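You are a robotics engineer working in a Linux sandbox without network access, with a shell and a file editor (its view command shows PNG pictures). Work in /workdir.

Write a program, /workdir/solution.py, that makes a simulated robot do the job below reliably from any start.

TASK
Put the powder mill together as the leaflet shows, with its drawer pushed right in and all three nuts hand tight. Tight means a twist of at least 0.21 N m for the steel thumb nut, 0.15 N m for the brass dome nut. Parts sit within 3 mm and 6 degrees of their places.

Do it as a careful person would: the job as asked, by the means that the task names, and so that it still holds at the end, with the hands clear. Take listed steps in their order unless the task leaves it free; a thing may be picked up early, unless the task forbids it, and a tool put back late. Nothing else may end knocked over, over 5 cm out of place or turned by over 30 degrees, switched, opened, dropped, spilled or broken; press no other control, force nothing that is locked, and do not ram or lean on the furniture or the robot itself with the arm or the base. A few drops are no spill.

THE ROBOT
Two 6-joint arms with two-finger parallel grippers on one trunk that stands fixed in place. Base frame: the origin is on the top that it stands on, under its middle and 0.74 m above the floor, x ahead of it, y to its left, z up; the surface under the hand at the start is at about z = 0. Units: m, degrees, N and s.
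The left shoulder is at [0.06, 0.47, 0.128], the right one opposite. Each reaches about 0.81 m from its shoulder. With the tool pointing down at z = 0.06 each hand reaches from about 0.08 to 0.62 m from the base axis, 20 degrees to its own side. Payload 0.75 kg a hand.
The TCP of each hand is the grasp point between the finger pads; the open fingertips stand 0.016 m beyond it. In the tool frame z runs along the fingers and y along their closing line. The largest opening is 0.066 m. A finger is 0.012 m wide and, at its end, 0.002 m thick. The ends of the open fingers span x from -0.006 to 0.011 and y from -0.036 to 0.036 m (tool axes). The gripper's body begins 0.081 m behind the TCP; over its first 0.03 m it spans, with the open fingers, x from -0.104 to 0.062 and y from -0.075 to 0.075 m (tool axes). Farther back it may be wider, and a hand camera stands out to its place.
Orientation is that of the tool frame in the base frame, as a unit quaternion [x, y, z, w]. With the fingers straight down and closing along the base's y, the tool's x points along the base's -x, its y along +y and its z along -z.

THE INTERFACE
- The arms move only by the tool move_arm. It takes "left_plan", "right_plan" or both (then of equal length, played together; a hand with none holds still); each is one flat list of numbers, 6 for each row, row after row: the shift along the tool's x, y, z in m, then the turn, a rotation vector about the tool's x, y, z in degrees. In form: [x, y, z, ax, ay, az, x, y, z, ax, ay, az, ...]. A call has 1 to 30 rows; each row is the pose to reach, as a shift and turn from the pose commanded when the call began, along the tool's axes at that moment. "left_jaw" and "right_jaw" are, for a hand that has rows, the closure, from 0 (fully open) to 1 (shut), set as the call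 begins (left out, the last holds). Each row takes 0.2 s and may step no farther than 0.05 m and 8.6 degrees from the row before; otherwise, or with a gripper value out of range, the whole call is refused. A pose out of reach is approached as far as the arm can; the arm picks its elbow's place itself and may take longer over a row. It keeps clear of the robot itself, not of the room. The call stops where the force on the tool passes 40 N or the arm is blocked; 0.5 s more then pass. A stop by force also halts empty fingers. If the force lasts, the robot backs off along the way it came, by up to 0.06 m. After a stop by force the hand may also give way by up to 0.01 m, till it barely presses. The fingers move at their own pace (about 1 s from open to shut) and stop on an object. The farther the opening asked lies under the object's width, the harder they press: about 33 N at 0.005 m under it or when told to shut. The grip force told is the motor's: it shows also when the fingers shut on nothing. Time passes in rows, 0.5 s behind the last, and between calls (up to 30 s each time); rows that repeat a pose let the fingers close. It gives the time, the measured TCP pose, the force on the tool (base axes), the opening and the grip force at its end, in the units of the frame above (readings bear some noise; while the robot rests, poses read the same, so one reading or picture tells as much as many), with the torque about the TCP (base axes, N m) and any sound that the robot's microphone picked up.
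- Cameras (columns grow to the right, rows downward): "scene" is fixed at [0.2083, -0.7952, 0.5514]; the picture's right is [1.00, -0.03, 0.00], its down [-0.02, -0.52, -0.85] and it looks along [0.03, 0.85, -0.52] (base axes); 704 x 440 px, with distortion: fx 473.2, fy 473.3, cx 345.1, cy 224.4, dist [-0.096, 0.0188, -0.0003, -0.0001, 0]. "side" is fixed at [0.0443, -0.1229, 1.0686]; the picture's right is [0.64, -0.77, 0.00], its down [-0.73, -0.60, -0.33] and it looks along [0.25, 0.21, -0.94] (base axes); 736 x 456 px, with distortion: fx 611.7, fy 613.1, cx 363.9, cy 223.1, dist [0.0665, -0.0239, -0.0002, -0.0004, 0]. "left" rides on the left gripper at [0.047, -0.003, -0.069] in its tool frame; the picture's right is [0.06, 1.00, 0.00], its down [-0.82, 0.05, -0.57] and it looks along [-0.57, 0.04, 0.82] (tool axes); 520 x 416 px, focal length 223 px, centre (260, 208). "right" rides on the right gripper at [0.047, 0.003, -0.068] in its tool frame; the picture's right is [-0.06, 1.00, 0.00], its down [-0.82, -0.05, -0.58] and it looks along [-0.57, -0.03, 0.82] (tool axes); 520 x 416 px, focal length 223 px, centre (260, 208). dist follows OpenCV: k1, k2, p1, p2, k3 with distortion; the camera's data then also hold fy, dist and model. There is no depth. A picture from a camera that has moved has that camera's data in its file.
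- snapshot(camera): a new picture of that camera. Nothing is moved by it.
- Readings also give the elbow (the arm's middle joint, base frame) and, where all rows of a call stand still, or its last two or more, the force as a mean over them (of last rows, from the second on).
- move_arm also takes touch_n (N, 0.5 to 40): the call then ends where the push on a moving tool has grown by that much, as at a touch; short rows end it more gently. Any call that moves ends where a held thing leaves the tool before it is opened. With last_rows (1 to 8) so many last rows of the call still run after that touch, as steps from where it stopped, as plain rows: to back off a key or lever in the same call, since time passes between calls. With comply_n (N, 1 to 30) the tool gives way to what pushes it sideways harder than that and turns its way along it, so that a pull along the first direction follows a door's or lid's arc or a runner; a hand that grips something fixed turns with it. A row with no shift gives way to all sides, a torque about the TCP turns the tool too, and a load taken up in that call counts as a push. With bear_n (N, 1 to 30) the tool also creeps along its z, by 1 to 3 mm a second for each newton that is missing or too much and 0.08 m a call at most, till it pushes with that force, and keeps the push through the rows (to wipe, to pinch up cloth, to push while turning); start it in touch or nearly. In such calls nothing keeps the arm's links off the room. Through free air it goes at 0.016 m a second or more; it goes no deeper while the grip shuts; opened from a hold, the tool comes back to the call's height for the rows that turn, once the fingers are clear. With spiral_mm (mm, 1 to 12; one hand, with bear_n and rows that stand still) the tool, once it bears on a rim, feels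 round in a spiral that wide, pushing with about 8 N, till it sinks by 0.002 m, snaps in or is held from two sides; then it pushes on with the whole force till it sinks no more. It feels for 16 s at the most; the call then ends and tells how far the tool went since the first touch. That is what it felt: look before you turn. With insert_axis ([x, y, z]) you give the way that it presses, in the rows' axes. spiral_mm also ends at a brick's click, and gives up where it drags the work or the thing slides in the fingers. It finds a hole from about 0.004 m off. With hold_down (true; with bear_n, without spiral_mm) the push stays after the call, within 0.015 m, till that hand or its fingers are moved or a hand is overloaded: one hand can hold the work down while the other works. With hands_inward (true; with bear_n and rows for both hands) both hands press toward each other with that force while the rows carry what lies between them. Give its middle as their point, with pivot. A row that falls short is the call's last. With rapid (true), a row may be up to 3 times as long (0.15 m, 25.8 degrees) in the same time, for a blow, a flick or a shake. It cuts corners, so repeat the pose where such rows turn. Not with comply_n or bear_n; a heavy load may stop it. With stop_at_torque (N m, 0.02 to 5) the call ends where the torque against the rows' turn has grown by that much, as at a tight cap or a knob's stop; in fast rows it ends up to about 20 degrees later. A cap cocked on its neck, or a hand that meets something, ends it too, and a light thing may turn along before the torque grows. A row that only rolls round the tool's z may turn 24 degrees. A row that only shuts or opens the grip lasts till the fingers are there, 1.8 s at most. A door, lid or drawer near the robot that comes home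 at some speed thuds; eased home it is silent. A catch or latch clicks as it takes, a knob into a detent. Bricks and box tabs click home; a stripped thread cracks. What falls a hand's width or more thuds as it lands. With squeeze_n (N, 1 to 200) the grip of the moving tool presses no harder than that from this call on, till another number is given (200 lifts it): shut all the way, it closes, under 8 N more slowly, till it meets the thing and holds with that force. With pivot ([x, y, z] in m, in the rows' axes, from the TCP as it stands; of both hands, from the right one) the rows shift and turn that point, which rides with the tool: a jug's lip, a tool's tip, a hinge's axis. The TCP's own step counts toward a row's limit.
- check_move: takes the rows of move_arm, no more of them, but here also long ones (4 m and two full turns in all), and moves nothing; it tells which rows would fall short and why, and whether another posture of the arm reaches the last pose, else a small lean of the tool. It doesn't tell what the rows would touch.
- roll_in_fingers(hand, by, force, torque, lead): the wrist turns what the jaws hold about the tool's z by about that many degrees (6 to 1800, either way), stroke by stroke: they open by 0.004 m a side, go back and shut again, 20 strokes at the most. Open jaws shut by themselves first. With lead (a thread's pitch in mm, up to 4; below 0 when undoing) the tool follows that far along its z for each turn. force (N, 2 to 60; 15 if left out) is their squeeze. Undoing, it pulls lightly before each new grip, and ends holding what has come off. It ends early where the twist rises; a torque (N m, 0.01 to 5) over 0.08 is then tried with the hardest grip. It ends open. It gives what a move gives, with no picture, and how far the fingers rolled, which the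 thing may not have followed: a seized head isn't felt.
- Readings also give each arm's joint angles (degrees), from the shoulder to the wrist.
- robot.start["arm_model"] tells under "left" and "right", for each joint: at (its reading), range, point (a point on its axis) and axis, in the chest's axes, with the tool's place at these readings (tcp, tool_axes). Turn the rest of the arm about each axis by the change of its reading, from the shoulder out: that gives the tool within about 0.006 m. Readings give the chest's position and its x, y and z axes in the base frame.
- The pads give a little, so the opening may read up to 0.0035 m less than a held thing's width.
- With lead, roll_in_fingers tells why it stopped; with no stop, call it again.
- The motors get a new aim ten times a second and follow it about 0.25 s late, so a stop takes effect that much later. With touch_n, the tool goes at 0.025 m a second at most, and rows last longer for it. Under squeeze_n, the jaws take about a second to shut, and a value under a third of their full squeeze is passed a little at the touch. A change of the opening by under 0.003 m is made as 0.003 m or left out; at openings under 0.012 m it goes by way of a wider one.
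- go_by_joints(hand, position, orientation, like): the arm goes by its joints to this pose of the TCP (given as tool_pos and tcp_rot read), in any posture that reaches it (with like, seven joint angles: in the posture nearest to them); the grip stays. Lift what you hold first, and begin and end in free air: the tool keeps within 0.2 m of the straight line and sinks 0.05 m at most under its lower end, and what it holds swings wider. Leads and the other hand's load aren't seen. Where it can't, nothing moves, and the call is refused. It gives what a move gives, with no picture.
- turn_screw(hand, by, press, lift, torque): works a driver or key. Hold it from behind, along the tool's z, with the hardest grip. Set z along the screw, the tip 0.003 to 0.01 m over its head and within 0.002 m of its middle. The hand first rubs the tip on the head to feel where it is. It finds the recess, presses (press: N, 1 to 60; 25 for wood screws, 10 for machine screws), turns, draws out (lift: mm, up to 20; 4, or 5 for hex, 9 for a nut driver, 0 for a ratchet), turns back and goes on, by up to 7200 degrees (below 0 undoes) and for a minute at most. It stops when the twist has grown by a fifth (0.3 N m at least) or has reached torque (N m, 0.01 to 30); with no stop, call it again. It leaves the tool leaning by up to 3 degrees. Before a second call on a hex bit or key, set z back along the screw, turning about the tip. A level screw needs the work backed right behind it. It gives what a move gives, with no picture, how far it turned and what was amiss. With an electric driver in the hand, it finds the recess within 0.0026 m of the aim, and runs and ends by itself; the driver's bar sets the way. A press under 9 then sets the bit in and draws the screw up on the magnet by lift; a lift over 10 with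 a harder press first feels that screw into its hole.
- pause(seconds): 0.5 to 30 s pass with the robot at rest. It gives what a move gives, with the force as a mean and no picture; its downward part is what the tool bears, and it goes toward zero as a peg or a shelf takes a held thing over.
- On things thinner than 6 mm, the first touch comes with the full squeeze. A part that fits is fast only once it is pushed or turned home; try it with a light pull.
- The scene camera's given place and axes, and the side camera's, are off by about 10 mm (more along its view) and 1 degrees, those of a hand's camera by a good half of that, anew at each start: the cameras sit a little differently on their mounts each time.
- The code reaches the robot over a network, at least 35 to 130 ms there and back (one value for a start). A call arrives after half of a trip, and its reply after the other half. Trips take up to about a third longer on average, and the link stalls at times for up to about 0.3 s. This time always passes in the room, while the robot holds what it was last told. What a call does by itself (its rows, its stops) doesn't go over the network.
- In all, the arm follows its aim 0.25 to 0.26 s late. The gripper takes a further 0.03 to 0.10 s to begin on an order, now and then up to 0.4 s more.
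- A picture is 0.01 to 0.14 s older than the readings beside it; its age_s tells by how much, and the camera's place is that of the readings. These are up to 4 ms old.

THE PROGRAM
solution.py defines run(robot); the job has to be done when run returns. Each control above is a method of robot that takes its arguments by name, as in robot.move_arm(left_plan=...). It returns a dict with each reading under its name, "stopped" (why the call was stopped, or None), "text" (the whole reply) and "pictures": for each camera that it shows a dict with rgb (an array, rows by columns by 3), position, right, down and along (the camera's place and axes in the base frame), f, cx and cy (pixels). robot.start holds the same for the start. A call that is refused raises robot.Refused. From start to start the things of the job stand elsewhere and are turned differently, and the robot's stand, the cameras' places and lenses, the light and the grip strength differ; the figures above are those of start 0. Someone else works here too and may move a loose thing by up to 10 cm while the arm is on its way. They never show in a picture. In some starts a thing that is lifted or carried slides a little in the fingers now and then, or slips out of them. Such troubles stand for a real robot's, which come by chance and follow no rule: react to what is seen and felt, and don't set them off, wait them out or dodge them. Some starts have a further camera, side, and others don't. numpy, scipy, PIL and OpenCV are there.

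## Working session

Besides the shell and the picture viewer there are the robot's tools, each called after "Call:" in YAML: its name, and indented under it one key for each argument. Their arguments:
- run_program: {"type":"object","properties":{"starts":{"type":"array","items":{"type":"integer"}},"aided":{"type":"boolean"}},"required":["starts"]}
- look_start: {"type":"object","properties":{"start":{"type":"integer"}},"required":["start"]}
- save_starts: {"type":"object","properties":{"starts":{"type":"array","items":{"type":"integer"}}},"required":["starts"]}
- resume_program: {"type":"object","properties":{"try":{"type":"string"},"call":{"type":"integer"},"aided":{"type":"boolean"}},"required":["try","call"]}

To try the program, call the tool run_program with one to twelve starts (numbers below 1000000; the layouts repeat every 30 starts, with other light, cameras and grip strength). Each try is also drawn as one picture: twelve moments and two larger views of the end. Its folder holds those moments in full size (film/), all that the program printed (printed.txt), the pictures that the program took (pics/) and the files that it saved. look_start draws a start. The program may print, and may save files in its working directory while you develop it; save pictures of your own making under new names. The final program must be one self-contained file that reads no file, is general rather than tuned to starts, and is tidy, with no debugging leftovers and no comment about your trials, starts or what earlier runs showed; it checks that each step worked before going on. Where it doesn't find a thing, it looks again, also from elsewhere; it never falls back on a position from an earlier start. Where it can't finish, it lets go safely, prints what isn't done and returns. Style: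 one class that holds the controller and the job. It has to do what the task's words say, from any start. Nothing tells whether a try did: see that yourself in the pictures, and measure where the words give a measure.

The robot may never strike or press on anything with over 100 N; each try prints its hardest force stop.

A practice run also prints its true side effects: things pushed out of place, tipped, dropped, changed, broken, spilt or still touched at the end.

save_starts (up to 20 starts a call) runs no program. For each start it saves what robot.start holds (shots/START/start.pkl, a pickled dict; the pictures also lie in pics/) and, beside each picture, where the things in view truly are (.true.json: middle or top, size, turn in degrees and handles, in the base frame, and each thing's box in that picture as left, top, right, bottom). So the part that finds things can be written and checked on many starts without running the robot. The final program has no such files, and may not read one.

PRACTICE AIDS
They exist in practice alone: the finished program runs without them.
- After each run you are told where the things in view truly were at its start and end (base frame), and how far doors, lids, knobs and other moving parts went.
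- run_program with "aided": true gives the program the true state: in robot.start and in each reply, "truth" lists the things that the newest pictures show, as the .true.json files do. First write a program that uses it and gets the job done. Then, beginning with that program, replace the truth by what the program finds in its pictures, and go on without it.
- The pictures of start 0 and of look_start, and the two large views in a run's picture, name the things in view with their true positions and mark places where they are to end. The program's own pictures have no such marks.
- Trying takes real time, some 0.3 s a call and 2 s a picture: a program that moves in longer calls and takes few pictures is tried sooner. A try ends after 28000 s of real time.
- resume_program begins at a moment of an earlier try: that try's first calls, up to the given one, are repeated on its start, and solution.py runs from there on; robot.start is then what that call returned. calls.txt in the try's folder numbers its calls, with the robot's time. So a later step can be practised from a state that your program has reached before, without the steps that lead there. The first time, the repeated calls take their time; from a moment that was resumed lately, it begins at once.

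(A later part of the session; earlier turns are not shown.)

```bash
cd /workdir; cat src/80_job.py
```

```text
    # ------------------------------------------------------------------ the steps

    def seat(self, name):
        """Where a part belongs in the mill."""
        side = {'thumb nut 1': 1, 'thumb nut 2': -1}.get(name, 0)
        return (self.pose(self.things['mill']) @ shift(0, side * POST * MM, HANDLING[kind_of(name)].level)
                @ turn('z', 90 if name == 'bridge bar' else 0))

    def confirm(self, arm, part, seat):
        """Checks by a picture that a part lies on its seat; from then on it belongs to the mill."""
        mill, yaws = self.things['mill'], 2 * (len(HANDLING[part.kind].turns) < 3)
        for _ in range(3):
            self.attach(part, mill, seat())
            seen = self.see(arm, part, spread(0.8, 0.8, 1, 1, 1, yaws), 0.3)
            off = self.offset(part, seat())
            if seen and np.linalg.norm(off[:3]) < 3 * MM and np.linalg.norm(off[3:]) < 6:
                return self.attach(part, mill, seat() @ turn('z', off[5]))
            self.rise(arm, 0.015)
            self.roll(arm, -15 * np.sign(self.wound(arm)))
        self.attach(part, mill if seen else None, self.pose(part))
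        raise Mishap(f'the {part.name} is not on its seat')

    def put_in(self, name):
        """Takes a part and lowers it on to its seat, or on to the start of its thread."""
        def seat(angle):
            return self.seat(name) @ shift(z=way.thread) @ turn('z', angle)

        part, way = self.things[name], HANDLING[kind_of(name)]
        angles, tries = way.turns, NUDGES
        if name == 'crank':
            flats = heading(inverse(self.seat(name)) @ self.pose(self.things['spindle']))
            angles, tries = flats + np.array(HEX_TURNS), TWISTS
        grip = self.fetch(part, [seat(angle) for angle in angles])
        place = functools.partial(seat, angles[grip.seat])
        self.bring(grip.arm, place, way.entries - way.thread)
        self.lower(grip.arm, place, tries)
        self.release(grip.arm)
        self.confirm(grip.arm.watcher or grip.arm, part, place)

    def clear_doorway(self):
        """Moves aside the parts that stand where the drawer has to pass."""
        for part in self.loose_parts():
            points = apply(inverse(self.pose(self.things['mill'])) @ self.pose(part), part.shape.skin)
            inside = (points > DOORWAY.min(0)) & (points < DOORWAY.max(0))
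            if part.kind != 'drawer' and inside[:, :2].all(1).any() and not self.set_aside(part):
                raise Mishap(f'the {part.name} is in the way of the drawer')

    def start_drawer(self):
        """Slides the drawer, nose down on the mill's foot, a little way into its opening."""
        def seat(x, sunk=0, dip=5):
            return self.seat('drawer') @ shift(x, 0, -sunk) @ DRAWER_NOSE @ turn('y', dip) @ inverse(DRAWER_NOSE)

        drawer, inward = self.things['drawer'], self.seat('drawer')[:3, 0]
        self.clear_doorway()
        arm = self.fetch(drawer, [seat(DRAWER_STARTED, dip=0)]).arm
        self.bring(arm, lambda: seat(DRAWER_OUT), [0])
        for sunk in (1.5 * MM, 3 * MM, 0, 4.5 * MM):
            self.press(arm, seat(DRAWER_OUT), push=sunk)
            if self.press(arm, seat(DRAWER_ENTERED, sunk), inward, 0) < 5 * MM:
                self.slide(arm, self.carry(arm, seat(DRAWER_ENTERED, dip=1)), 3 * MM, free=False)
                self.press(arm, seat(DRAWER_STARTED, dip=1), inward, 0)
            self.check_load(arm)
            reached = self.offset(drawer, self.seat('drawer'))
            if reached[0] > DRAWER_ENTERED:
                self.release(arm)
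                return self.attach(drawer, self.things['mill'], self.seat('drawer') @ twist(reached * [1, 1, 0, 0, 0, 1]))
            self.slide(arm, shift(*inward * (DRAWER_OUT - reached[0])) @ self.pose(arm), 3 * MM, free=False)
            self.line_up(arm, lambda: seat(DRAWER_OUT, -4 * MM))
        raise Mishap('the drawer catches at the opening')

    def shut_drawer(self):
        """Takes the drawer by its knob and guides it right in."""
        def home():
            return self.seat('drawer') @ shift(x=DRAWER_HOME)

        drawer = self.things['drawer']
        grip = min(self.rate_grips(drawer, [home() @ shift(x=-6 * MM)], 0.04, [KNOB]),
                   key=lambda grip: grip.cost + grip.take + grip.put)
        if grip.take + grip.put == np.inf:
            raise Mishap("the drawer's knob is out of reach")
        self.take(drawer, grip)
        self.check_load(grip.arm)
        for push in (7 * MM, 13 * MM):
            if self.press(grip.arm, home(), home()[:3, 0], push) < 5 * MM:
                break
        self.release(grip.arm)
        self.confirm(grip.arm, drawer, home)

    # ------------------------------------------------------------------ the nuts

    def over_nut(self, arm, name, height, wound=-STROKE):
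        """The tool's pose for turning a nut that stands this far over its seat."""
        centre = apply(self.seat(name), np.array([0, 0, height + NUTS[kind_of(name)].pads]))
        joints = self.joints_for(arm, self.within_reach(arm, shift(*centre) @ DOWN @ shift(z=-PAD[2, 3])))
        return self.tool(arm, np.r_[joints[:5], -arm.side * wound]) @ shift(x=-1.5 * MM)

    def wound(self, arm):
        """How far the hand is turned clockwise from the middle of its range."""
        return -arm.side * arm.joints[5]

    def grip_nut(self, arm, name, height, wound=-STROKE):
        """Winds the open hand back over a nut, shuts the fingers on it and bears down lightly."""
        hold = HANDLING[kind_of(name)].pinches[0]
        aside = (self.over_nut(arm, name, height, self.wound(arm)) - self.pose(arm))[:3, 3]
        if np.linalg.norm([*aside[:2], max(0, aside[2])]) > 3 * MM:
            self.settle(arm, shift(*aside[:2], max(0, aside[2])) @ self.pose(arm), 1.5 * MM)
        if self.roll(arm, wound - self.wound(arm), stop_at_torque=0.3)['stopped']:
            raise Mishap(f'the fingers catch beside the {name}')
        self.look(arm)
        self.settle(arm, self.over_nut(arm, name, height, wound), point=PAD[:3, 3], stride=0.006)
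        self.set_jaws(arm, 0)
        if abs(arm.width + 1.5 * MM - hold.width) > 3.5 * MM:
            raise Mishap(f'the fingers missed the {name}')
        self.creep(arm, shift(z=-1 * MM) @ self.pose(arm), PAD[:3, 3], free=False)

    def twist_felt(self, arm, reply):
        """The torque against a clockwise turn of the hand."""
        return -np.dot(reply[arm.name + '_moment'], self.pose(arm)[:3, 2])

    def draw_up(self, arm, nut, idle):
        """Turns a snug nut on in small steps, to the twist aimed at or until the fingers slip.

        idle is the twist that reads when the nut turns freely. Returns the two highest twists.
        """
        twists, width, place = [0, 0], arm.width, self.pose(arm)[:3, 3]
        while self.wound(arm) < STROKE and np.mean(twists[-2:]) < nut.aim and len(twists) < 14:
            twists.append(self.twist_felt(arm, self.roll(arm, nut.step, step=3, rest=3)) - idle)
            if abs(arm.width - width) > 1 * MM or np.linalg.norm(self.pose(arm)[:3, 3] - place) > 2.5 * MM:
                break
        return sorted(twists)[-2:]

    def reach_nut(self, name, height):
        """Brings the nearer hand, ajar, above a nut. Returns its arm."""
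        arm = min(self.arms, key=lambda arm: np.linalg.norm(self.seat(name)[:3, 3] - shoulder(arm.side)))
        above = self.within_reach(arm, shift(z=0.025) @ self.over_nut(arm, name, height))
        self.travel(arm, above, ajar(HANDLING[kind_of(name)].pinches[0]))
        return arm

    def crank_direction(self, arm):
        """Finds which way the crank points, in the mill's frame."""
        def agreement(angle):
            pose = inverse(picture.camera) @ self.seat('crank') @ turn('z', angle)
            points, normals = visible_edges(picture, crank.shape, pose, others)
            along = sample(picture.coarse, project(picture, apply(pose, points))[None])[0] if len(points) else 0
            return np.sum(along * doubled(normals)) / (len(points) + 40)

        crank = self.things['crank']
        for _ in range(3):
            picture = self.look(arm)
            others = self.scene(picture, crank)
            angle = max(range(0, 360, 3), key=agreement)
            self.attach(crank, self.things['mill'], self.seat('crank') @ turn('z', angle))
            if self.find(crank, picture, 0.45, spread(0.5, 0.5, 0.7, 1, 1.5, 2)):
                return heading(inverse(self.seat('crank')) @ self.pose(crank))
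            self.roll(arm, -70 if self.wound(arm) > 0 else 70)
        raise Mishap('the crank is not seen')

    def block_crank(self, arm):
        """Holds the shut fingers in the crank's way, so that the spindle can't turn along."""
        crank = heading(self.pose(self.things['crank']))
        angle = next(angle for angle in arm.side * np.array([95, 115, 75]) if abs(wrapped(angle - crank)) > 19.9)
        stop = shift(*self.pose(self.things['mill'])[:2, 3]) @ turn('z', angle) @ CRANK_STOP
        self.travel(arm, stop @ shift(z=-0.1), 0, alone=False)
        self.look(arm)
        self.settle(arm, stop, 2 * MM)

    def tighten(self, name):
        """Screws a nut down stroke by stroke, until it has borne the twist in four readings."""
        part, nut, hold = self.things[name], NUTS[kind_of(name)], HANDLING[kind_of(name)].pinches[0]
        if part.parent is None:
            self.put_in(name)
        height, idle, borne = self.offset(part, self.seat(name))[2], [], []
        arm = self.reach_nut(name, height)
        if self.mishaps:
            self.confirm(arm, part, lambda: self.seat(name) @ shift(z=height))
        if name == 'dome nut':
            self.crank_direction(arm)
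            self.block_crank(self.other(arm))
        while sum(twist > nut.enough for twist in borne) < 4:
            if len(idle) > 14 or len(borne) > 30:
                raise Mishap(f'the {name} does not get tight')
            self.grip_nut(arm, name, height)
            start = self.wound(arm)
            reply = self.roll(arm, STROKE - start, step=16, stop_at_torque=0.1)
            height = max(0, height - nut.pitch * (self.wound(arm) - start) / 360)
            self.attach(part, self.things['mill'], self.seat(name) @ shift(z=height))
            if reply['stopped']:
                borne += self.draw_up(arm, nut, np.median(idle or [0.05]))
            else:
                idle, borne = [*idle, self.twist_felt(arm, reply)], []
            self.set_jaws(arm, ajar(hold))
        if name == 'dome nut':
            self.slide(self.other(arm), self.pose(self.other(arm)) @ shift(z=-0.1))
        self.rise(arm, 0.03)
        self.confirm(arm, part, lambda: self.seat(name))

    def point_crank(self):
        """Turns the crank, by the tight dome nut, to the direction that the leaflet shows."""
        arm = self.reach_nut('dome nut', 0)
        for _ in range(4):
            way = (self.crank_direction(arm) - CRANK_POINTS + 40) % 360 - 40
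            if abs(way) < 2.5:
                return
            self.grip_nut(arm, 'dome nut', 0, -way / 2)
            self.roll(arm, way, step=11)
            self.set_jaws(arm, ajar(HANDLING['dome nut'].pinches[0]))
            self.rise(arm, 0.025)
        raise Mishap('the crank does not point the right way')

    # ------------------------------------------------------------------ the whole job

    def prepare(self):
        """Finds where each camera sits on its gripper."""
        self.ease_off(self.arms)
        for arm in self.arms:
            self.calibrate_mount(self.as_picture(arm, self.snapshot(arm)))

    def free_hands(self):
        """Puts down what the hands hold and draws them back."""
        self.ease_off(self.arms)
        for arm in self.arms:
            if arm.load:
                self.lift(arm)
                self.set_down(arm, self.spot_for_load(arm))
            elif self.pose(arm)[2, 3] < 0.26:
                self.set_jaws(arm, min(OPENING, arm.width + 9 * MM))
                self.slide(arm, self.within_reach(arm, self.pose(arm) @ shift(z=-0.04)))

    def spot_for_load(self, arm):
        """The free spot on which a hand most easily puts down what it holds."""
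        part, reliefs = arm.load, grown(self.relief())
        grip = Record(arm=arm, hold=arm.hold, grasp=inverse(self.held(arm)))
        if part.kind == 'spindle':
            spots = [self.spindle_stand() @ turn('z', angle) for angle in HEX_TURNS]
        else:
            spots = [spot @ turn('z', angle) for spot in self.free_spots(part, np.zeros(3))
                     for angle in HANDLING[part.kind].turns[::3]]
        effort, which = self.easiest(grip, shift(z=5 * MM) @ spots, 0.04, reliefs, ajar)
        if effort == np.inf:
            raise Mishap(f'there is no room to put down the {part.name}')
        return spots[which]

    def steps(self):
        def put(name):
            return f'put in the {name}', lambda: self.put_in(name)

        def tighten(name):
            return f'tighten the {name}', lambda: self.tighten(name)

        return [('find the cameras', self.prepare), ('look over the bench', self.survey),
                ('start the drawer', self.start_drawer), ('push the drawer in', self.shut_drawer),
                put('ring burr'), put('spindle'), put('hopper'), put('bridge bar'),
                put('thumb nut 1'), put('thumb nut 2'), tighten('thumb nut 1'), tighten('thumb nut 2'),
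                put('collar'), put('crank'), put('dome nut'), tighten('dome nut'),
                ('turn the crank to its place', self.point_crank),
                ('clear the hands', lambda: [self.park(arm) for arm in self.arms])]

    def attempt(self, title, step):
        """Does a step; after a mishap, frees the hands, looks round and tries again."""
        self.mishaps = 0
        while self.mishaps < 9:
            try:
                if self.mishaps:
                    self.free_hands()
                    self.search()
                step()
                return True
            except (Mishap, self.robot.Refused) as mishap:
                print(f'{title}: {mishap}')
                self.mishaps += 1
        return False

    def run(self):
        steps = self.steps()
        while steps and self.attempt(*steps[0]):
            del steps[0]
        if steps:
            self.attempt('let go', self.free_hands)
            print('Not done: ' + '; '.join(title for title, _ in steps))
        else:
            print('The mill is put together.')


def run(robot):
    MillAssembly(robot).run()
```

```bash
cd /workdir; cat src/70_handle.py src/65_survey.py
```

```text
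    # ------------------------------------------------------------------ taking and putting

    def see(self, arm, part, moved, least):
        """Whether a new picture shows the part about where it is thought to be."""
        return self.find(part, self.look(arm), least, moved, (1, 3))

    def take(self, part, grip):
        """Comes down round a part, correcting by pictures, and shuts the fingers on it."""
        def over(lift):
            return shift(z=lift) @ self.pose(part) @ grip.grasp

        arm, hold, self.sought = grip.arm, grip.hold, part.name
        self.attach(part, None, self.pose(part) @ turn('z', grip.turn))
        skin, tipped = apply(self.pose(part), part.shape.skin), tilt(self.pose(part)) > 15
        yaws = tipped or len(HANDLING[part.kind].turns) < 3
        above = min(skin[:, 2].max() - apply(over(0), FINGERTIP * UP)[2], 0.022) + 6 * MM
        doubt = spread_of(shift(*-skin.mean(0)) @ self.pose(part), spread(1, 1, tipped / 2, tipped, tipped, yaws))
        self.travel(arm, self.within_reach(arm, over(above + 0.022)), gape(hold))
        for lift, error, least in ((above, 3 if tipped or part.name in LOOSE_PARTS else 1.2, 0.35), (0, 0.5, 0.28)):
            if not self.see(arm, part, error ** 2 * doubt, least - 0.025 * min(self.mishaps, 4)):
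                raise Mishap(f'the {part.name} is not where it was')
            self.settle(arm, over(lift), 1.2 * MM, stride=0.012 if lift else 0.006)
        lying = self.pose(part)
        self.set_jaws(arm, 0)
        if not max(0.3 * MM, hold.width - 5 * MM) < arm.width < hold.width + 3 * MM:
            raise Mishap(f'the fingers missed the {part.name}')
        tool = self.pose(arm)
        across = apply(inverse(tool) @ lying, hold.point)[1]
        self.attach(part, arm, tool @ shift(y=-across) @ inverse(tool) @ lying,
                    spread(0.8, 0.8, 0.8, 1.5, 1.5, 1.5 * yaws))
        arm.load, arm.hold, arm.watcher = part, hold, None

    def carry(self, arm, pose):
        """The pose of the tool that brings its load to this pose."""
        return pose @ inverse(self.held(arm))

    def offset(self, part, seat):
        """The twist from a seat to where the part is."""
        return untwist(inverse(seat) @ self.pose(part))

    def check_load(self, arm):
        """Finds the load between the fingers, where it may have slid or swung."""
        slid = spread_of(inverse(PAD) @ self.held(arm), spread(0.7, 0.1, 0.7, 0.4, 2, 0.4))
        if arm.watcher and self.find(arm.load, self.look(arm.watcher), 0.4, slid, (0.5, 2, 7)):
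            self.find(arm.load, self.look(arm), 0.4)
        else:
            self.find(arm.load, self.look(arm), 0.3, slid, (0.5, 2, 7))

    def shows_underside(self, arm):
        """Whether the thumb nut in the fingers is upside down, which can't be told from afar."""
        nut, picture, fits = arm.load, self.look(arm), []
        anchors = nut.anchor, nut.anchor @ shift(z=nut.shape.skin[:, 2].max()) @ DOWN
        for anchor in anchors:
            nut.anchor = anchor
            fits.append(self.fit(nut, picture, FIXED).agreement)
        nut.anchor = anchors[np.argmax(fits)]
        return self.upside_down(nut)

    def post_watcher(self, arm):
        """Brings the other hand's camera to where it sees the load swing, if it can get there."""
        watcher, reliefs = self.other(arm), grown(self.relief(hand=arm))
        posts = [shift(*self.pose(arm.load)[:2, 3]) @ turn('z', watcher.side * angle) @ LOOKOUT
                 for angle in range(50, 170, 10)]
        costs = [self.effort(watcher, post, 0, reliefs, gripper_points(OPENING))
                 - 4 * abs(post[:3, 2] @ self.pose(arm)[:3, 1]) for post in posts]
        if min(costs) < np.inf:
            self.travel(watcher, posts[np.argmin(costs)], OPENING, alone=False)
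            arm.watcher = watcher

    def lift(self, arm):
        """Raises the load off the bench, or clear of what it is threaded on in the mill."""
        part, rise = arm.load, 0.03
        off = self.offset(part, self.seat(part.name))
        if np.linalg.norm(off[:2]) < 0.02:
            rise = HANDLING[part.kind].entries[0] + 0.012 - off[2]
        if rise > 0:
            self.slide(arm, shift(z=rise) @ self.pose(arm))
        if part.kind != 'spindle':
            self.check_load(arm)

    def bring(self, arm, seat, entries):
        """Takes the load over a seat and lines it up anew above each entry."""
        self.travel(arm, self.carry(arm, shift(z=entries[0] + 0.012) @ seat()))
        arm.watcher = None
        if arm.load.kind == 'spindle':
            self.post_watcher(arm)
        self.check_load(arm)
        for entry in entries:
            self.line_up(arm, lambda: shift(z=entry + 4 * MM) @ seat())

    def line_up(self, arm, place):
        """Holds the load at a place until a picture no longer shows it to be off."""
        for _ in range(3):
            self.settle(arm, self.carry(arm, place()), 0.7 * MM, self.held(arm)[:3, 3])
            self.check_load(arm)
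            off = self.offset(arm.load, place())
            if np.linalg.norm(off[:2]) < 1.3 * MM and np.linalg.norm(off[3:]) < 3:
                break

    def press(self, arm, seat, way=-UP, push=5 * MM):
        """Moves the load one way to a pose and by push beyond, or until something stops it.

        Returns how far short of the pose it is.
        """
        left = goal = way @ (seat - self.pose(arm.load))[:3, 3]
        while goal > -push and left - goal < max(push, 5.5 * MM):
            goal = max(goal - 4 * MM, -push)
            tool = self.carry(arm, shift(*-goal * way) @ seat)
            if way[2] < -0.9:
                self.creep(arm, tool, self.held(arm)[:3, 3], free=False)
            else:
                self.slide(arm, tool, 2.5 * MM, free=False)
            left = way @ (seat - self.pose(arm.load))[:3, 3]
            if left - goal > 2.5 * MM and -way[2] * arm.force[2] > FIRM_PUSH:
                break
        return left

    def lower(self, arm, seat, tries=NUDGES, near=2.5 * MM):
        """Lowers the load on to its seat; where it catches, backs off and tries a little aside."""
        left = None
        for aside in tries:
            if left is not None:
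                self.slide(arm, shift(z=4 * MM) @ self.pose(arm), free=False)
                self.check_load(arm)
                self.line_up(arm, lambda: seat() @ aside @ shift(z=left + 4 * MM))
            left = self.press(arm, seat() @ aside)
            self.check_load(arm)
            left = min(left, self.offset(arm.load, seat())[2])
            if left < near:
                return
        raise Mishap(f'the {arm.load.name} does not go down')

    def let_go(self, arm):
        part, arm.load = arm.load, None
        self.attach(part, None, self.pose(part))
        return part

    def lose_load(self, arm):
        """Notes where to look first for a load that has slipped: on its seat, if it was over that."""
        part = self.let_go(arm)
        seat = self.seat(part.name) @ shift(z=HANDLING[part.kind].thread)
        off = self.offset(part, seat)
        if np.linalg.norm(off[:2]) < 0.01:
            self.attach(part, self.things['mill'], seat @ turn('z', off[5]))
        elif part.kind == 'spindle':
            self.attach(part, None, self.spindle_stand())
        raise Mishap(f'the {part.name} slipped out of the fingers')

    def release(self, arm):
        self.let_go(arm)
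        self.set_jaws(arm, ajar(arm.hold))
        self.rise(arm, 0.035)

    def set_down(self, arm, spot):
        """Puts the load on a free spot of the bench."""
        part = arm.load
        self.bring(arm, lambda: spot, [0.013])
        self.lower(arm, lambda: spot, near=8 * MM)
        self.release(arm)
        self.attach(part, None, spot)

    def move_on_bench(self, part, relay):
        self.take(part, relay.grip)
        self.lift(relay.grip.arm)
        self.set_down(relay.grip.arm, relay.spot)

    def set_aside(self, part):
        """Moves a part to a free spot, if it can be taken. Returns whether it could."""
        relay = self.plan_relay(part, self.rate_grips(part, [], 0, HANDLING[part.kind].pinches), onward=False)
        if relay.cost < np.inf:
            self.move_on_bench(part, relay)
        return relay.cost < np.inf

    def loose_parts(self):
        return [self.things[name] for name in LOOSE_PARTS if self.things[name].parent is None]

    def fetch(self, part, seats):
        """Takes a part with a grip that suits one of the seats, moving things first if need be."""
        way = HANDLING[part.kind]
        for _ in range(4):
            if self.upside_down(part):
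                self.set_aside(part)
            grips = self.rate_grips(part, seats, way.entries[0] + 0.012, way.pinches)
            grip = min(grips, key=lambda grip: grip.cost + grip.take + grip.put)
            cost = grip.cost + grip.take + grip.put
            relay = self.plan_relay(part, grips) if cost > 7 and part.name in LOOSE_PARTS else None
            if relay and relay.cost + 1.5 < cost:
                self.move_on_bench(part, relay)
            elif cost < np.inf:
                self.take(part, grip)
                if not (part.kind == 'thumb nut' and part.kind in self.upset and self.shows_underside(grip.arm)):
                    self.lift(grip.arm)
                    return grip
                self.release(grip.arm)
            else:
                near = [other for other in self.loose_parts() if other is not part
                        and np.linalg.norm(self.offset(other, self.pose(part))[:3]) < 0.13]
                if not any(self.set_aside(other) for other in self.random.permutation(near)):
                    break
        raise Mishap(f'there is no way to take the {part.name}')

    # ------------------------------------------------------------------ looking over the bench

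    def tour(self):
        """Pictures of the whole bench by both hands, each time from somewhat different places."""
        nudge = shift(*self.random.uniform(-0.02, 0.02, 2)), turn('z', self.random.uniform(-10, 10))
        pictures = []
        for arm in sorted(self.arms, key=lambda arm: -abs(arm.joints[0])):
            for x, y, inward, lean in VIEWS:
                self.travel(arm, nudge[0] @ shift(x, arm.side * y, 0.28) @ nudge[1]
                            @ turn('z', -arm.side * inward) @ turn('y', -lean) @ DOWN, OPENING)
                pictures.append(self.look(arm))
        return pictures

    def cover(self, pictures, things):
        """Blanks things in pictures, so that a search doesn't mistake them for something else."""
        for picture, thing in itertools.product(pictures, things):
            pose = inverse(picture.camera) @ self.pose(thing)
            for solid in thing.shape.solids:
                blank(picture.free, picture, apply(pose, np.vstack(solid.skin)[::7]))

    def locate(self, names, pictures):
        """Gives each of these things the place that suits it best. Returns those not seen.

        The part that a hand last went for may have fallen over.
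        """
        kinds, places = [kind_of(name) for name in names], []
        looks = [(kind, LOOKS[kind]) for kind in dict.fromkeys(kinds) if kind != 'spindle']
        if self.sought in names:
            self.upset.add(kind_of(self.sought))
            looks += [(kind_of(self.sought), look) for look in tipped_looks(kind_of(self.sought))]
        for kind, look in looks:
            for score, pose in candidates(kind, look, kinds.count(kind) + 3, pictures, self.random):
                middle = apply(pose, SHAPES[kind].skin.mean(0))[:2]
                near = [place for place in places if np.linalg.norm(place.at - middle) < 0.018]
                if not near:
                    places.append(Record(at=middle, scores={}, poses={}))
                place = near[0] if near else places[-1]
                if score > place.scores.get(kind, 0) and not self.clutter[cells(middle)]:
                    place.scores[kind], place.poses[kind] = score, pose
        table = np.array([[place.scores.get(kind, 0) for place in places] for kind in kinds])
        missing = list(names)
        for row, column in zip(*linear_sum_assignment(table, maximize=True)):
            if table[row, column] > 0.08:
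                self.add_thing(names[row], kinds[row], places[column].poses[kinds[row]])
                missing.remove(names[row])
        return missing

    def calibrate(self, pictures):
        """Finds the mill, and from it the errors of both arms."""
        state, cov = self.state.copy(), self.cov.copy()
        for pose, _ in best_matches(*match_map('mill', LOOKS['mill'], pictures), 3, 0.02):
            mill = self.add_thing('mill', 'mill', pose, spread(15, 15, 0, 0, 0, 4))
            fitted = []
            for picture in pictures:
                self.age_slack(picture)
                fitted += [picture.arm.name] if self.find(mill, picture, 0.4) else []
            if all(fitted.count(name) >= 3 for name in SIDES):
                break
            self.state, self.cov = state.copy(), cov.copy()
            del self.things['mill']
        else:
            raise Mishap('not seen: the mill')
        for picture in pictures:
            self.age_slack(picture)
            self.find(mill, picture)
            picture.camera = self.pose(picture.arm.camera, picture)

    def spindle_stand(self):
        """The pose of the spindle in its stand."""
        x, y, _ = self.pose(self.things['stand'])[:3, 3]
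        return shift(x, y, 7.5 * MM) @ turn('z', heading(self.pose(self.things['mill'])) + 90)

    def survey(self):
        """Finds the mill, the leaflets, the parts and whatever else stands on the bench."""
        pictures = self.tour()
        if 'mill' not in self.things:
            self.calibrate(pictures)
        for number, (score, pose) in enumerate(candidates('leaflet', LOOKS['leaflet'], 4, pictures, self.random)):
            if score > 0.22:
                self.add_thing(f'leaflet {number}', 'leaflet', pose)
        self.cover(pictures, [thing for thing in self.things.values() if thing.kind in ('trunk', 'mill', 'leaflet')])
        missing = self.locate(['stand', *LOOSE_PARTS], pictures)
        if missing:
            raise Mishap('not seen: ' + ', '.join(missing))
        self.add_thing('spindle', 'spindle', self.spindle_stand())
        self.cover(pictures, self.things.values())
        self.clutter = clutter_map(pictures, cv2.dilate(self.relief(), disc(0.025)) > 0)

    def search(self):
        """Looks over the bench again for the parts that aren't in the mill yet."""
        names = [part.name for part in self.loose_parts()] if 'spindle' in self.things else []
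        if not names:
            return
        pictures, spindle = self.tour(), self.things['spindle']
        if self.sought == 'spindle':
            doubt, stands = spread(1.5, 1.5, 0, 1, 1, 0), [self.spindle_stand(), self.seat('spindle')]
            fits = [verify('spindle', pose, doubt, pictures, self.random)[0] for pose in stands]
            self.attach(spindle, None, stands[np.argmax(fits)])
            names += ['spindle'] * bool(max(fits) < 0.4)
        self.cover(pictures, [thing for name, thing in self.things.items() if name not in names])
        self.locate(names, pictures)
```

```bash
cd /workdir; cat src/50_motion.py src/60_plan.py
```

```text
    # ------------------------------------------------------------------ moving

    def read(self, reply):
        """Takes in a reply; the TCP's position refines the joint angles, which are rounded."""
        for arm in self.arms:
            arm.joints = joints_toward(
                lambda joints: arm_links(arm.side, joints)[2][:3, 3], np.delete(reply[arm.name + '_joint angles'], 2),
                reply[arm.name + '_tool_pos'], np.full(6, 0.03), 0.12 * MM)
            arm.width, arm.force = reply[arm.name + '_gripper_width'], reply[arm.name + '_force']
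        return reply

    def send(self, arm, aims, width=None):
        """Plays joint aims as rows of move_arm, in calls that turn the tool by less than half a turn."""
        aims = subdivide(arm.side, [arm.aim, *aims], 0.048, 8.3)[1:]
        jaw = {} if width is None else {arm.name + '_jaw': float(np.clip(1 - width / OPENING, 0, 1))}
        for start in range(0, len(aims), 21):
            batch = aims[start:start + 21]
            back = inverse(arm_links(arm.side, arm.aim)[2])
            rows = np.ravel([untwist(back @ arm_links(arm.side, aim)[2]) for aim in batch])
            reply = self.read(self.robot.move_arm(**{arm.name + '_plan': rows.tolist()}, **jaw))
            arm.aim = batch[-1]
            if arm.load and arm.width < min(0.6 * arm.hold.width, arm.hold.width - 4 * MM):
                self.lose_load(arm)
            if reply['stopped'] or any('reach' in key for key in reply):
                raise Mishap(f'the {arm.name} arm fell short: {reply["stopped"] or "out of reach"}')

    def drive(self, arm, path, width=None, free=True):
        """Goes through joint waypoints, aiming past each by the lag that friction causes.

        In free air, that lag is trimmed by where the arm comes to rest.
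        """
        start = last = arm.joints
        lag, way, aims = self.relaxed(arm) - start, np.zeros(6), []
        for goal in subdivide(arm.side, [start, *path], 0.04, 7.5)[1:]:
            moving = np.abs(goal - last) > 0.06
            way = np.where(moving, np.sign(goal - last), way)
            lag = np.where(moving, np.where(way < 0, *joint_lag(arm.side, goal) + arm.trim), lag)
            last = np.where(moving, goal, last)
            aims.append(last + lag)
        self.send(arm, aims, width)
        if free:
            short = (last - arm.joints) * [way < 0, way > 0]
            arm.trim = np.clip(arm.trim + 0.25 * short, -0.3, 0.3)

    def straight(self, arm, start, end, stride):
        """Joint waypoints along the straight line between two poses of the tool."""
        step = untwist(inverse(start) @ end)
        count = int(max(np.linalg.norm(step[:3]) / stride, np.linalg.norm(step[3:]) / 5)) + 1
        return [self.joints_for(arm, start @ twist(step * (k + 1) / count)) for k in range(count)]

    def slide(self, arm, goal, stride=0.012, **options):
        """Moves the tool in a straight line, as far as the arm reaches."""
        path = list(itertools.takewhile(lambda joints: in_range(joints, 1),
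                                        self.straight(arm, self.pose(arm), goal, stride)))
        if path:
            self.drive(arm, path, **options)

    def within_reach(self, arm, tool):
        """A pose of the tool, leant about its pads toward the shoulder if the elbow is too straight."""
        x, y, _ = tool[:3, 3] - shoulder(arm.side)
        pivot = shift(*apply(tool, PAD[:3, 3])) @ turn('z', np.degrees(np.arctan2(y, x)))
        for lean in np.arange(0, 25, 0.5):
            leant = pivot @ turn('y', -lean) @ inverse(pivot) @ tool
            if self.joints_for(arm, leant)[2] > EASY_BEND:
                break
        return leant

    def rise(self, arm, height):
        """Raises an empty hand."""
        self.slide(arm, self.within_reach(arm, shift(z=height) @ self.pose(arm)))

    def creep(self, arm, goal, point, **options):
        """Takes a point of the tool's frame to its place in a pose.

        A short way is gone with the elbow still, as its friction would spoil the aim.
        """
        way = apply(goal, point) - apply(self.pose(arm), point)
        joints = joints_toward(lambda joints: apply(self.tool(arm, joints), point), arm.joints,
                               apply(goal, point), FINE_JOINTS, 0.4 * MM)
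        if np.linalg.norm(untwist(inverse(goal) @ self.tool(arm, joints))[3:]) < 2:
            self.drive(arm, np.linspace(arm.joints, joints, 2 + int(np.linalg.norm(way) / 0.003))[1:], **options)
        else:
            self.slide(arm, goal, 3 * MM, **options)

    def settle(self, arm, goal, tolerance=1 * MM, point=np.zeros(3), stride=0.012):
        """Slides to a pose, and creeps until a point of the tool's frame is near enough its place."""
        if gap(self.pose(arm), goal) > 5 * MM:
            self.slide(arm, goal, stride)
        for _ in range(4):
            error = apply(goal, point) - apply(self.pose(arm), point)
            if np.linalg.norm(error * [1, 1, 0.45]) < tolerance:
                break
            self.creep(arm, shift(z=-error[2] * (abs(error[2]) < 1.5 * tolerance)) @ goal, point)

    def relaxed(self, arm):
        """The aim that keeps the joints where they are, with no pull either way."""
        return arm.joints + np.mean(joint_lag(arm.side, arm.joints) + arm.trim, axis=0)

    def set_jaws(self, arm, width):
        self.send(arm, [self.relaxed(arm)], width)

    def roll(self, arm, degrees, step=23.0, rest=0, **options):
        """Turns the hand about its own axis, clockwise as seen from above. Returns the reply."""
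        count = int(abs(degrees) / step) + 1
        rows = np.outer(np.minimum(np.arange(1, count + rest + 1) / count, 1), [0, 0, 0, 0, 0, degrees])
        reply = self.read(self.robot.move_arm(**{arm.name + '_plan': rows.ravel().tolist()}, **options))
        arm.aim = arm.aim - arm.side * degrees * np.eye(6)[5]
        if reply['stopped']:
            self.ease_off([arm])
        return reply

    def ease_off(self, arms):
        """Lets these arms rest where they are, and sends both aims anew, as any stop moves both."""
        for arm in arms:
            arm.aim = self.relaxed(arm)
        for arm in self.arms:
            tool = arm_links(arm.side, arm.aim)[2]
            self.read(self.robot.go_by_joints(
                hand=arm.name, position=tool[:3, 3].tolist(), like=np.insert(arm.aim, 2, 0).tolist(),
                orientation=Rotation.from_matrix(tool[:3, :3]).as_quat().tolist()))

    # ------------------------------------------------------------------ planning

    def other(self, arm):
        return self.arms[arm is self.arms[0]]

    def relief(self, without=None, hand=None):
        """The height map of all that stands on the bench, and of a hand above it."""
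        clouds = [apply(self.pose(thing), thing.shape.skin) for thing in self.things.values()
                  if thing is not without and not any(arm.load is thing for arm in self.arms)]
        if hand:
            clouds.append(apply(self.pose(hand), gripper_points(hand.width)))
        points, relief = np.vstack(clouds), self.clutter.copy()
        np.maximum.at(relief, cells(points), points[:, 2].astype(np.float32))
        return relief

    def held(self, arm):
        """The pose of the load in the tool's frame."""
        return arm.load.anchor @ twist(self.state[arm.load.slot])

    def stations(self, arm, joints):
        """Joint waypoints above and around a pose, drawn toward the shoulder where need be."""
        moves = [shift(z=z) for z in (0.02, 0.05, 0.09, 0.14, 0.2, 0.27, 0.35)]
        moves += [turn('z', angle) @ shift(x=x, z=z) @ turn('z', -angle)
                  for angle in range(0, 360, 45) for x, z in ((0.05, 0.005), (0.11, 0.02), (0.08, 0.1))]
        for move in moves:
            tool = move @ arm_links(arm.side, joints)[2]
            for _ in range(30):
                if arm_joints(arm.side, tool)[2] > EASY_BEND:
                    break
                tool[:2, 3] += 0.015 * (shoulder(arm.side) - tool[:3, 3])[:2]
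            station = arm_joints(arm.side, tool)
            if in_range(station) and body_room(arm.side, station) > 0.015:
                yield station

    def route(self, arm, goal, width):
        """The shortest joint path to a goal that keeps the hand and its load off everything."""
        reliefs = grown(self.relief(hand=self.other(arm)))
        points = np.vstack([gripper_points(width), finger_points(arm.width)])
        if arm.load:
            points = np.vstack([points, apply(self.held(arm), arm.load.shape.skin[::7])])
        ends = [self.tool(arm, joints) for joints in (arm.joints, goal)]

        def free(joints, widest):
            tool = self.tool(arm, joints)
            margin = min(widest, *(0.3 * gap(tool, end) for end in ends))
            if margin < 1.5 * MARGINS[0]:
                return True
            moved = apply(tool, points)
            relief = reliefs[np.searchsorted(MARGINS, margin, side='right') - 1]
            return np.all(moved[:, 2] - margin > relief[cells(moved)])

        stations = [*self.stations(arm, arm.joints), *self.stations(arm, goal)]
        for widest in MARGINS[:0:-1]:
            nodes = np.array([arm.joints, goal, *(joints for joints in stations if free(joints, widest))])
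            tools = [self.tool(arm, joints) for joints in nodes]
            length = np.array([[gap(a, b) for a in tools] for b in tools]) + 0.03
            length += MM * np.abs(nodes[:, None] - nodes).max(2)
            checked = set()
            while (before := dijkstra(length, indices=0, return_predecessors=True)[1])[1] >= 0:
                path = [1]
                while path[0] != 0:
                    path.insert(0, before[path[0]])
                for a, b in set(zip(path, path[1:])) - checked:
                    steps = np.linspace(nodes[a], nodes[b], int(length[a, b] / 0.012) + 2)
                    if not all(free(joints, widest) for joints in self.random.permutation(steps)):
                        length[a, b] = length[b, a] = 0
                        break
                    checked.add((a, b))
                else:
                    return np.repeat(nodes[path[1:]], 2, axis=0)[:-1]
        raise Mishap(f'the {arm.name} arm has no free way')

    def travel(self, arm, tool, width=None, alone=True):
        """Takes the tool to a pose over whatever is in the way; the other arm makes room."""
        if alone and abs(self.other(arm).joints[0]) > 8:
            self.park(self.other(arm))
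        self.drive(arm, self.route(arm, self.joints_for(arm, tool), width or arm.width), width)

    def park(self, arm):
        rest = arm_joints(arm.side, shift(0.3, arm.side * SHOULDER[1], 0.28) @ DOWN)
        self.drive(arm, self.route(arm, rest, arm.width))

    def effort(self, arm, tool, lift, reliefs, points):
        """How awkward it is to come down by lift to this pose; infinite where it can't be done."""
        low, high = self.joints_for(arm, tool), self.joints_for(arm, shift(z=lift) @ tool)
        if not (in_range(low) and in_range(high)) or np.abs(high - low).max() > 60:
            return np.inf
        room = clearance(reliefs, apply(tool, points))
        cramped = max(0, 0.025 - body_room(arm.side, low)) if room else np.inf
        if cramped > 0.04:
            return np.inf
        glance = 180 - tilt(tool @ arm.camera.anchor)
        return (0.016 / room + 300 * cramped + max(0, 50 - high[2]) / 20 + max(0, glance - 45) / 15
                + max(0, 25 - abs(low[4])) / 10 + abs(low[3]) / 100 + abs(low[5]) / 400)

    def grips(self, holds):
        """All the ways to hold a part by these pinches; after mishaps, chance has a say in their cost."""
        return [Record(arm=arm, hold=hold, grasp=grasp_pose(hold, flip, lean),
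                       cost=hold.cost + abs(lean) / 20 + self.random.uniform(0, max(0, self.mishaps - 1)))
                for arm in self.arms for hold in holds for flip in hold.flips for lean in hold.leans]

    def easiest(self, grip, poses, lift, reliefs, opening):
        """The least effort of a grip at any of these poses of the part, and which pose that is."""
        points = gripper_points(opening(grip.hold))
        return min((self.effort(grip.arm, pose @ grip.grasp, lift, reliefs, points), k)
                   for k, pose in enumerate(poses))

    def rate_grips(self, part, seats, lift, holds):
        """The grips, each with its effort of taking the part and of coming down on the best seat."""
        reliefs, grips = grown(self.relief(without=part)), self.grips(holds)
        turns = HANDLING[part.kind].turns
        lying = [self.pose(part) @ turn('z', angle) for angle in turns]
        for grip in grips:
            grip.take, which = self.easiest(grip, lying, 0.04, reliefs, gape)
            grip.turn = turns[which]
            grip.put, grip.seat = self.easiest(grip, seats, lift, reliefs, ajar) if seats else (0, None)
            grip.put += 2 * grip.hold.cost
        return grips

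    def upside_down(self, part):
        return part.kind in TIPS and tilt(self.pose(part)) > 120

    def free_spots(self, part, origin):
        """Poses at which a part would stand well apart from everything, the nearest first.

        A part that is upside down can only be turned as far as its side in one grip.
        """
        relief = self.relief(without=part)
        relief[cells(apply(self.pose(self.things['mill']), DOORWAY))] = 1
        taken, turns = cv2.dilate(relief, disc(0.035)) > 0, HANDLING[part.kind].turns
        rests = [turn('z', angle) for angle in range(0, 360 // len(turns), 30)]
        if self.upside_down(part):
            side = next(tipped_rests(part.kind))
            rests = [turn('z', angle) @ side for angle in range(0, 360, 60)]
        spots = [shift(x, y) @ rest for x in np.arange(0.14, 0.47, 0.04)
                 for y in np.arange(-0.44, 0.45, 0.04) for rest in rests]
        return sorted((spot for spot in spots if not taken[cells(apply(spot, part.shape.skin[::5]))].any()),
                      key=lambda spot: np.linalg.norm(spot[:3, 3] - origin))

    def plan_relay(self, part, grips, onward=True):
        """The best grip and spot for moving a part on the bench, with the effort of going on."""
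        def best_few(effort):
            usable = sorted((grip for grip in grips if effort(grip) < np.inf), key=effort)
            return [grip for arm in self.arms for grip in [grip for grip in usable if grip.arm is arm][:4]]

        def least(few, effort, poses, opening):
            options = [(effort(grip), *self.easiest(grip, poses, 0.04, reliefs, opening), grip) for grip in few]
            return min(((own + there, k, grip) for own, there, k, grip in options),
                       key=lambda option: option[0], default=(np.inf, 0, None))

        def taking(grip):
            return grip.cost + grip.take

        def putting(grip):
            return grip.cost + grip.put

        reliefs, origin = grown(self.relief(without=part)), self.pose(part)[:3, 3]
        takers, putters, best = best_few(taking), best_few(putting), Record(cost=np.inf)
        if not (takers and putters):
            return best
        floor = min(map(taking, takers)) + 0.8 + onward * (min(map(putting, putters)) + 0.8)
        turns = HANDLING[part.kind].turns
        for spot in self.free_spots(part, origin):
            way = 5 * np.linalg.norm(spot[:3, 3] - origin)
            if floor + way > best.cost:
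                break
            poses = [spot @ turn('z', angle) for angle in turns[::1 + len(turns) // 20]]
            cost, which, grip = least(takers, taking, poses, ajar)
            if onward and cost < best.cost:
                cost += least(putters, putting, poses, gape)[0]
            if cost + way < best.cost:
                best = Record(cost=cost + way, grip=grip, spot=poses[which])
        return best
```

```bash
cd /workdir; cat src/37_find.py; cat dev/t12.py dev/build.py; cat tmp/o2.txt
```

```text
# ---------------------------------------------------------------------------- finding things

def look_of(level, turns, *tints):
    """How a thing looks from above.

    level is the height of its clearest outline, in mm, and turns are the ways it may point. The
    tints tell by how much its first solids are lighter, redder and yellower than the bench.
    """
    return Record(rest=np.eye(4), level=level * MM, band=0.5 * MM, turns=turns, tints=np.float32(tints))


BRASS, STEEL = (-0.5, 0.24, 0.68), (0.15, 0.03, 0.01)
WALNUT, BEECH = (-0.35, 0.31, 0.22), (-0.25, 0.24, 0.35)
LOOKS = {
    'mill': look_of(61.8, range(-24, 25, 4), WALNUT, WALNUT),
    'leaflet': look_of(0, range(-27, 28, 2), (0.35, 0.06, 0.08)),
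    'stand': look_of(20, range(-45, 45, 5), BEECH),
    'drawer': look_of(33, range(0, 360, 5), BEECH, (-0.45, 0.2, 0.5)),
    'ring burr': look_of(22, (0,), STEEL),
    'spindle': look_of(35, (0,), STEEL),
    'hopper': look_of(54, (0,), BRASS),
    'bridge bar': look_of(12, range(0, 180, 3), (-0.4, -0.25, 0.18)),
    'thumb nut': look_of(14, (0,), STEEL),
    'collar': look_of(18, (0,), (0.25, 0.07, 0.09)),
    'crank': look_of(10, range(0, 360, 4), (-0.4, 0.6, 0.07), (-0.4, 0.6, 0.07)),
    'dome nut': look_of(12, (0,), BRASS),
}
SKY = Record(focal=6000, centre=np.full(2, 750), free=np.ones((1500, 1500), np.uint8),
             camera=shift(z=2) @ turn('z', 90) @ turn('x', 180))
TO_TINT = np.float32([[1 / 3, 1, 0], [1 / 3, -1, 1], [1 / 3, 0, -1]])
WORK_AREA = np.s_[80:420, 50:790]


def outline(kind, pose):
    """Points on the edges that a thing shows from above, and their normals as a map has them."""
    points, normals = visible_edges(SKY, SHAPES[kind], inverse(SKY.camera) @ pose)
    return apply(pose, points), doubled(normals)


def tipped_looks(kind):
    """How a part looks in each of the ways in which it can lie after a fall."""
    for rest in tipped_rests(kind):
        yield Record(rest=rest, level=np.median(outline(kind, rest)[0][:, 2]), band=10 * MM,
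                     turns=range(0, 360, 4), tints=LOOKS[kind].tints)


def overhead(picture, level):
    """A picture laid on the bench map at a height: its edges, its tint and each cell's weight."""
    lens = np.diag([picture.focal, picture.focal, 1.0])
    lens[:2, 2] = picture.centre
    x, y = MAP_CORNER + CELL / 2
    warp = lens @ inverse(picture.camera)[:3] @ [[0, CELL, x], [CELL, 0, y], [0, 0, level], [0, 0, 1]]
    rays = np.dstack([*np.indices(picture.free.shape)[::-1], np.ones(picture.free.shape)]) @ inverse(lens).T
    steep = np.maximum(-rays @ picture.camera[2, :3] / np.linalg.norm(rays, axis=2), 0)
    height = max(picture.camera[2, 3] - level, 0.1)
    light = cv2.GaussianBlur(picture.light, (0, 0), 0.3 * CELL * picture.focal / height)
    laid, weight = (cv2.warpPerspective(image, warp, MAP_SIZE[::-1], flags=cv2.WARP_INVERSE_MAP | cv2.INTER_LINEAR)
                    for image in (np.sqrt(light), np.float32(picture.free * steep ** 4 * 0.3 / height)))
    tint = cv2.transform(cv2.log(laid + 8), TO_TINT.T)
    bench = tint[WORK_AREA][weight[WORK_AREA] > 0.1]
    return direction_field(laid), tint - (np.median(bench[::5], axis=0) if len(bench) else 0), weight


def likeness(tint, wanted):
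    """How near the tints of a map are to the wanted one, from 0 to 1."""
    scale = np.float32([0.6, 0.06, 0.06]) + np.float32([0, 0.3, 0.3]) * np.abs(wanted)
    return np.exp(-0.5 * np.square(tint - wanted) @ scale ** -2)


def template_mean(layer, points, values):
    """For each cell: the mean of a map at these offsets, each taken times its value."""
    index = (points[:, :2] / CELL).round().astype(int)
    half = np.abs(index).max()
    kernel = np.zeros((2 * half + 1,) * 2, np.float32)
    np.add.at(kernel, tuple((index + half).T), values / len(points))
    return cv2.filter2D(layer, -1, kernel, borderType=cv2.BORDER_CONSTANT)


def match_map(kind, look, pictures):
    """For each cell of the bench map: how well a kind of thing fits there, and at which turn."""
    layers, total = 0, 0.15
    for picture in pictures:
        field, tint, weight = overhead(picture, look.level)
        layers = layers + weight * np.stack([*cv2.split(field), *(likeness(tint, t) for t in look.tints)])
        total = total + weight
    layers = layers / total
    faces = [np.unique((apply(look.rest, np.vstack(solid.skin)) * [1, 1, 0]).round(3), axis=0)
             for solid in SHAPES[kind].solids]
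    best, turns = np.zeros(MAP_SIZE), np.zeros(MAP_SIZE)
    for angle in look.turns:
        spin = turn('z', angle)
        points, normals = outline(kind, spin @ look.rest)
        level = np.abs(points[:, 2] - look.level) < look.band
        edges = sum(template_mean(layers[k], points[level], normals[level, k]) for k in (0, 1))
        colour = np.mean([template_mean(layer, apply(spin, face), 1) for layer, face in zip(layers[2:], faces)], 0)
        score = (edges + 0.2) * np.sqrt(np.maximum(colour, 0))
        turns[score > best] = angle
        best = np.maximum(best, score)
    return best, turns


def best_matches(score, turns, count, apart):
    """The poses and scores of the best few places of a match map within the work area."""
    left = np.zeros(MAP_SIZE)
    left[WORK_AREA] = score[WORK_AREA]
    for _ in range(count):
        cell = np.unravel_index(left.argmax(), MAP_SIZE)
        yield shift(*(MAP_CORNER + CELL * (np.array(cell) + 0.5))) @ turn('z', turns[cell]), left[cell]
        cv2.circle(left, (int(cell[1]), int(cell[0])), int(apart / CELL), 0, -1)


def verify(kind, pose, doubt, pictures, random):
    """How well a shape's edges agree with the best views of a place, and the pose they suggest."""
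    views = [(picture, inverse(picture.camera) @ pose) for picture in pictures]
    views = [(picture, seen, *visible_edges(picture, SHAPES[kind], seen)) for picture, seen in views]
    total, score, step = 10.0, 0.0, np.zeros(6)
    for picture, seen, points, normals in sorted(views, key=lambda view: -len(view[2]))[:4]:
        if len(points) >= 12:
            best = search_pose(picture, seen, doubt, points, normals, random)
            total += len(points)
            score += len(points) * edge_agreement(picture, picture.field, seen, best[None], points, normals)[0]
            step += len(points) * best
    return score / total, pose @ twist(step / total)


def knob_first(pose, pictures):
    """A drawer's pose or its reverse, whichever has the yellower spot where the knob belongs."""
    poses = pose, pose @ turn('z', 180)
    ends = cells(np.array([apply(each, KNOB.point) for each in poses]))
    views = (overhead(picture, KNOB.point[2]) for picture in pictures)
    yellow, total = np.sum([(tint[ends][:, 2] * weight[ends], weight[ends]) for _, tint, weight in views], 0)
    return poses[np.argmax(yellow / (total + 0.02))]


def candidates(kind, look, count, pictures, random):
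    """The likeliest poses of a kind of thing, each with a score, by its look and its edges.

    The outline of a part on its side leaves open which way it points.
    """
    size, tipped = np.ptp(SHAPES[kind].skin, axis=0).max(), tilt(look.rest) > 0
    error = max(2.5, 0.02 * size / MM, 0.16 * tipped * look.level / MM)
    rocking = (2, 4, 4, 9) if tipped else (0, 0, 0, 2.5 * (len(look.turns) > 1))
    doubt = spread_of(look.rest, spread(error, error, *rocking))
    for place, match in best_matches(*match_map(kind, look, pictures), count, max(0.02, size / 4)):
        for angle in range(0, 360, 45) if tipped else (0,):
            agreement, pose = verify(kind, place @ turn('z', angle) @ look.rest, doubt, pictures, random)
            yield max(match, 0.4 * tipped) * agreement ** 2, knob_first(pose, pictures) if kind == 'drawer' else pose


def clutter_map(pictures, known):
    """The height of whatever doesn't look like the bench and lies outside the known cells.

    Nothing is taken to stand lower than 0.05 m, and broad things as rising steeply beyond that.
    """
    odd, total = 0, 0.03
    for picture in pictures:
        _, tint, weight = overhead(picture, 0.01)
        odd, total = odd + weight * (1 - likeness(tint / 1.6, np.zeros(3))), total + weight
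    found = np.uint8((odd / total > 0.22) & ~known)
    found[:cells(np.array([0.1, 0]))[0]] = 0
    found = cv2.morphologyEx(found, cv2.MORPH_OPEN, disc(6 * MM))
    found = cv2.morphologyEx(found, cv2.MORPH_CLOSE, disc(12 * MM))
    depth = cv2.distanceTransform(found, cv2.DIST_L2, 3) * CELL
    return found * np.clip(2.7 * depth, 0.05, 0.24)
TRUE={v:k for k,v in NAMES.items()}
class Full(Dev):
    done=0
    def steps(s): return [(t,s.logged(t,f)) for t,f in super().steps()[s.done:UNTIL]]
    def logged(s,t,f):
        def g():
            try: f()
            except (Mishap,s.robot.Refused) as m: print(f'!! #{s.robot.n} {t}: {m}'); raise
        return g
    def tr(s,name):
        """true pose of a part in the true mill frame"""
        T=[truepose(t) if abs(t['tilt'])<60 else None for t in s.robot.truth or [] if t['name']==TRUE.get(kind_of(name))]
        if not hasattr(s,'M'):
            for t in s.robot.truth or []:
                if t['name']=='burr spindle' and t['foot_top_z'][0]<.01: s.M=shift(*t['centre'][:2])@turn('z',t['yaw']+90)@shift(-.04,-.275)
        if not T or not hasattr(s,'M') or name not in s.things: return '-'
        e=inverse(s.pose(s.things['mill']))@s.pose(s.things[name]); L=[t for t in s.robot.truth if t['name']==TRUE[kind_of(name)]]
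        t=min(L,key=lambda t:np.linalg.norm((inverse(s.M)@truepose(t))[:3,3]-e[:3,3])); P=inverse(s.M)@truepose(t)
        return f'true {np.round(P[:3,3]*1000,1)} y{heading(P):.0f} t{t["tilt"]} est {np.round(e[:3,3]*1000,1)} y{heading(e):.0f} t{tilt(e):.1f}'
    def attempt(s,title,step):
        print('=====',title,'#',s.robot.n,flush=True); r=super().attempt(title,step)
        if r and title!='let go':
            s.done+=1; s.flush(); s.checkpoint(f'{s.done:02d}')
        return r
    def look(s,arm):
        p=super().look(arm); s.tr('spindle'); return p
    def take(s,part,g):
        print(f' take {part.name} {g.arm.name} pinch {g.hold.point*1000} cost {g.cost:.1f}+{g.take:.1f}+{g.put:.1f}'); super().take(part,g); print('  taken w',g.arm.width,s.tr(part.name))
    def check_load(s,arm,*a):
        try: super().check_load(arm,*a)
        finally:
            if arm.load: print('     load',s.tr(arm.load.name),'w',arm.width)
    def press(s,arm,*a,**k):
        r=super().press(arm,*a,**k); print(f'  press left {r*1000:.1f} F',s.robot.last[arm.name+'_force'],'off',np.round(s.offset(arm.load,a[0])*U,1)); return r
    def confirm(s,arm,part,seat):
        try: super().confirm(arm,part,seat)
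        finally: print('  CONFIRM',part.name,s.tr(part.name))
    def twist_felt(s,arm,reply):
        r=super().twist_felt(arm,reply); print(f'    twist {r:.2f} wound {s.wound(arm):.0f} w {arm.width} tcp',np.round(apply(inverse(s.pose(s.things["mill"])),s.pose(arm)[:3,3])*1000,1)); return r
    def draw_up(s,arm,nut,idle):
        r=super().draw_up(arm,nut,idle); print(f'  DRAWN {np.round(r,2)} idle {idle:.2f}'); return r
    def grip_nut(s,arm,name,*a):
        super().grip_nut(arm,name,*a); print('   regrip w',arm.width,s.tr(name))
    def locate(s,names,pics):
        r=super().locate(names,pics); print(' located',*[f'{n}{np.round(s.pose(s.things[n])[:2,3]*1000)}' for n in names if n not in r],'missing',r); return r
    def settle(s,arm,goal,*a,**k):
        n=s.robot.n; super().settle(arm,goal,*a,**k); p=a[1] if len(a)>1 else k.get('point',np.zeros(3))
        print(f'    settle {s.robot.n-n} err',np.round((apply(s.pose(arm),p)-apply(goal,p))*1000,1),'rot %.1f elbow %.0f'%(np.linalg.norm(untwist(inverse(goal)@s.pose(arm))[3:]),arm.joints[2]))
    def crank_direction(s,arm):
        r=super().crank_direction(arm); print(f'  CRANK {r:.1f}',s.tr('crank')); return r
    lags=[]
    def drive(s,arm,path,width=None,free=True):
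        j0=arm.joints; super().drive(arm,path,width,free); s.lags.append(dict(n=s.robot.n,arm=arm.name,j0=j0,goal=path[-1],prev=path[-2] if len(path)>1 else j0,aim=arm.aim,j1=arm.joints,free=free,load=arm.load and arm.load.name,lag=arm.trim))
    def checkpoint(s,tag):
        super().checkpoint(tag); pickle.dump(s.lags,open('lags.pkl','wb'))
    def let_go(s,arm):
        print('  let go',arm.load.name,'w',arm.width); return super().let_go(arm)
def run(robot): guarded(Full(robot),Full.run)
import glob,sys
src=''.join(open(f).read() for f in sorted(glob.glob('/workdir/src/[1-9]*.py')))
if len(sys.argv)>1 and sys.argv[1]!='final':
    src+='\n'+open('/workdir/dev/harness.py').read()+'\n'+open('/workdir/dev/'+sys.argv[1]+'.py').read()
    for a in sys.argv[2:]: src+='\n'+a+'\n'
compile(src,'solution.py','exec'); open('/workdir/solution.py','w').write(src); print(len(src.splitlines()),'lines')
```

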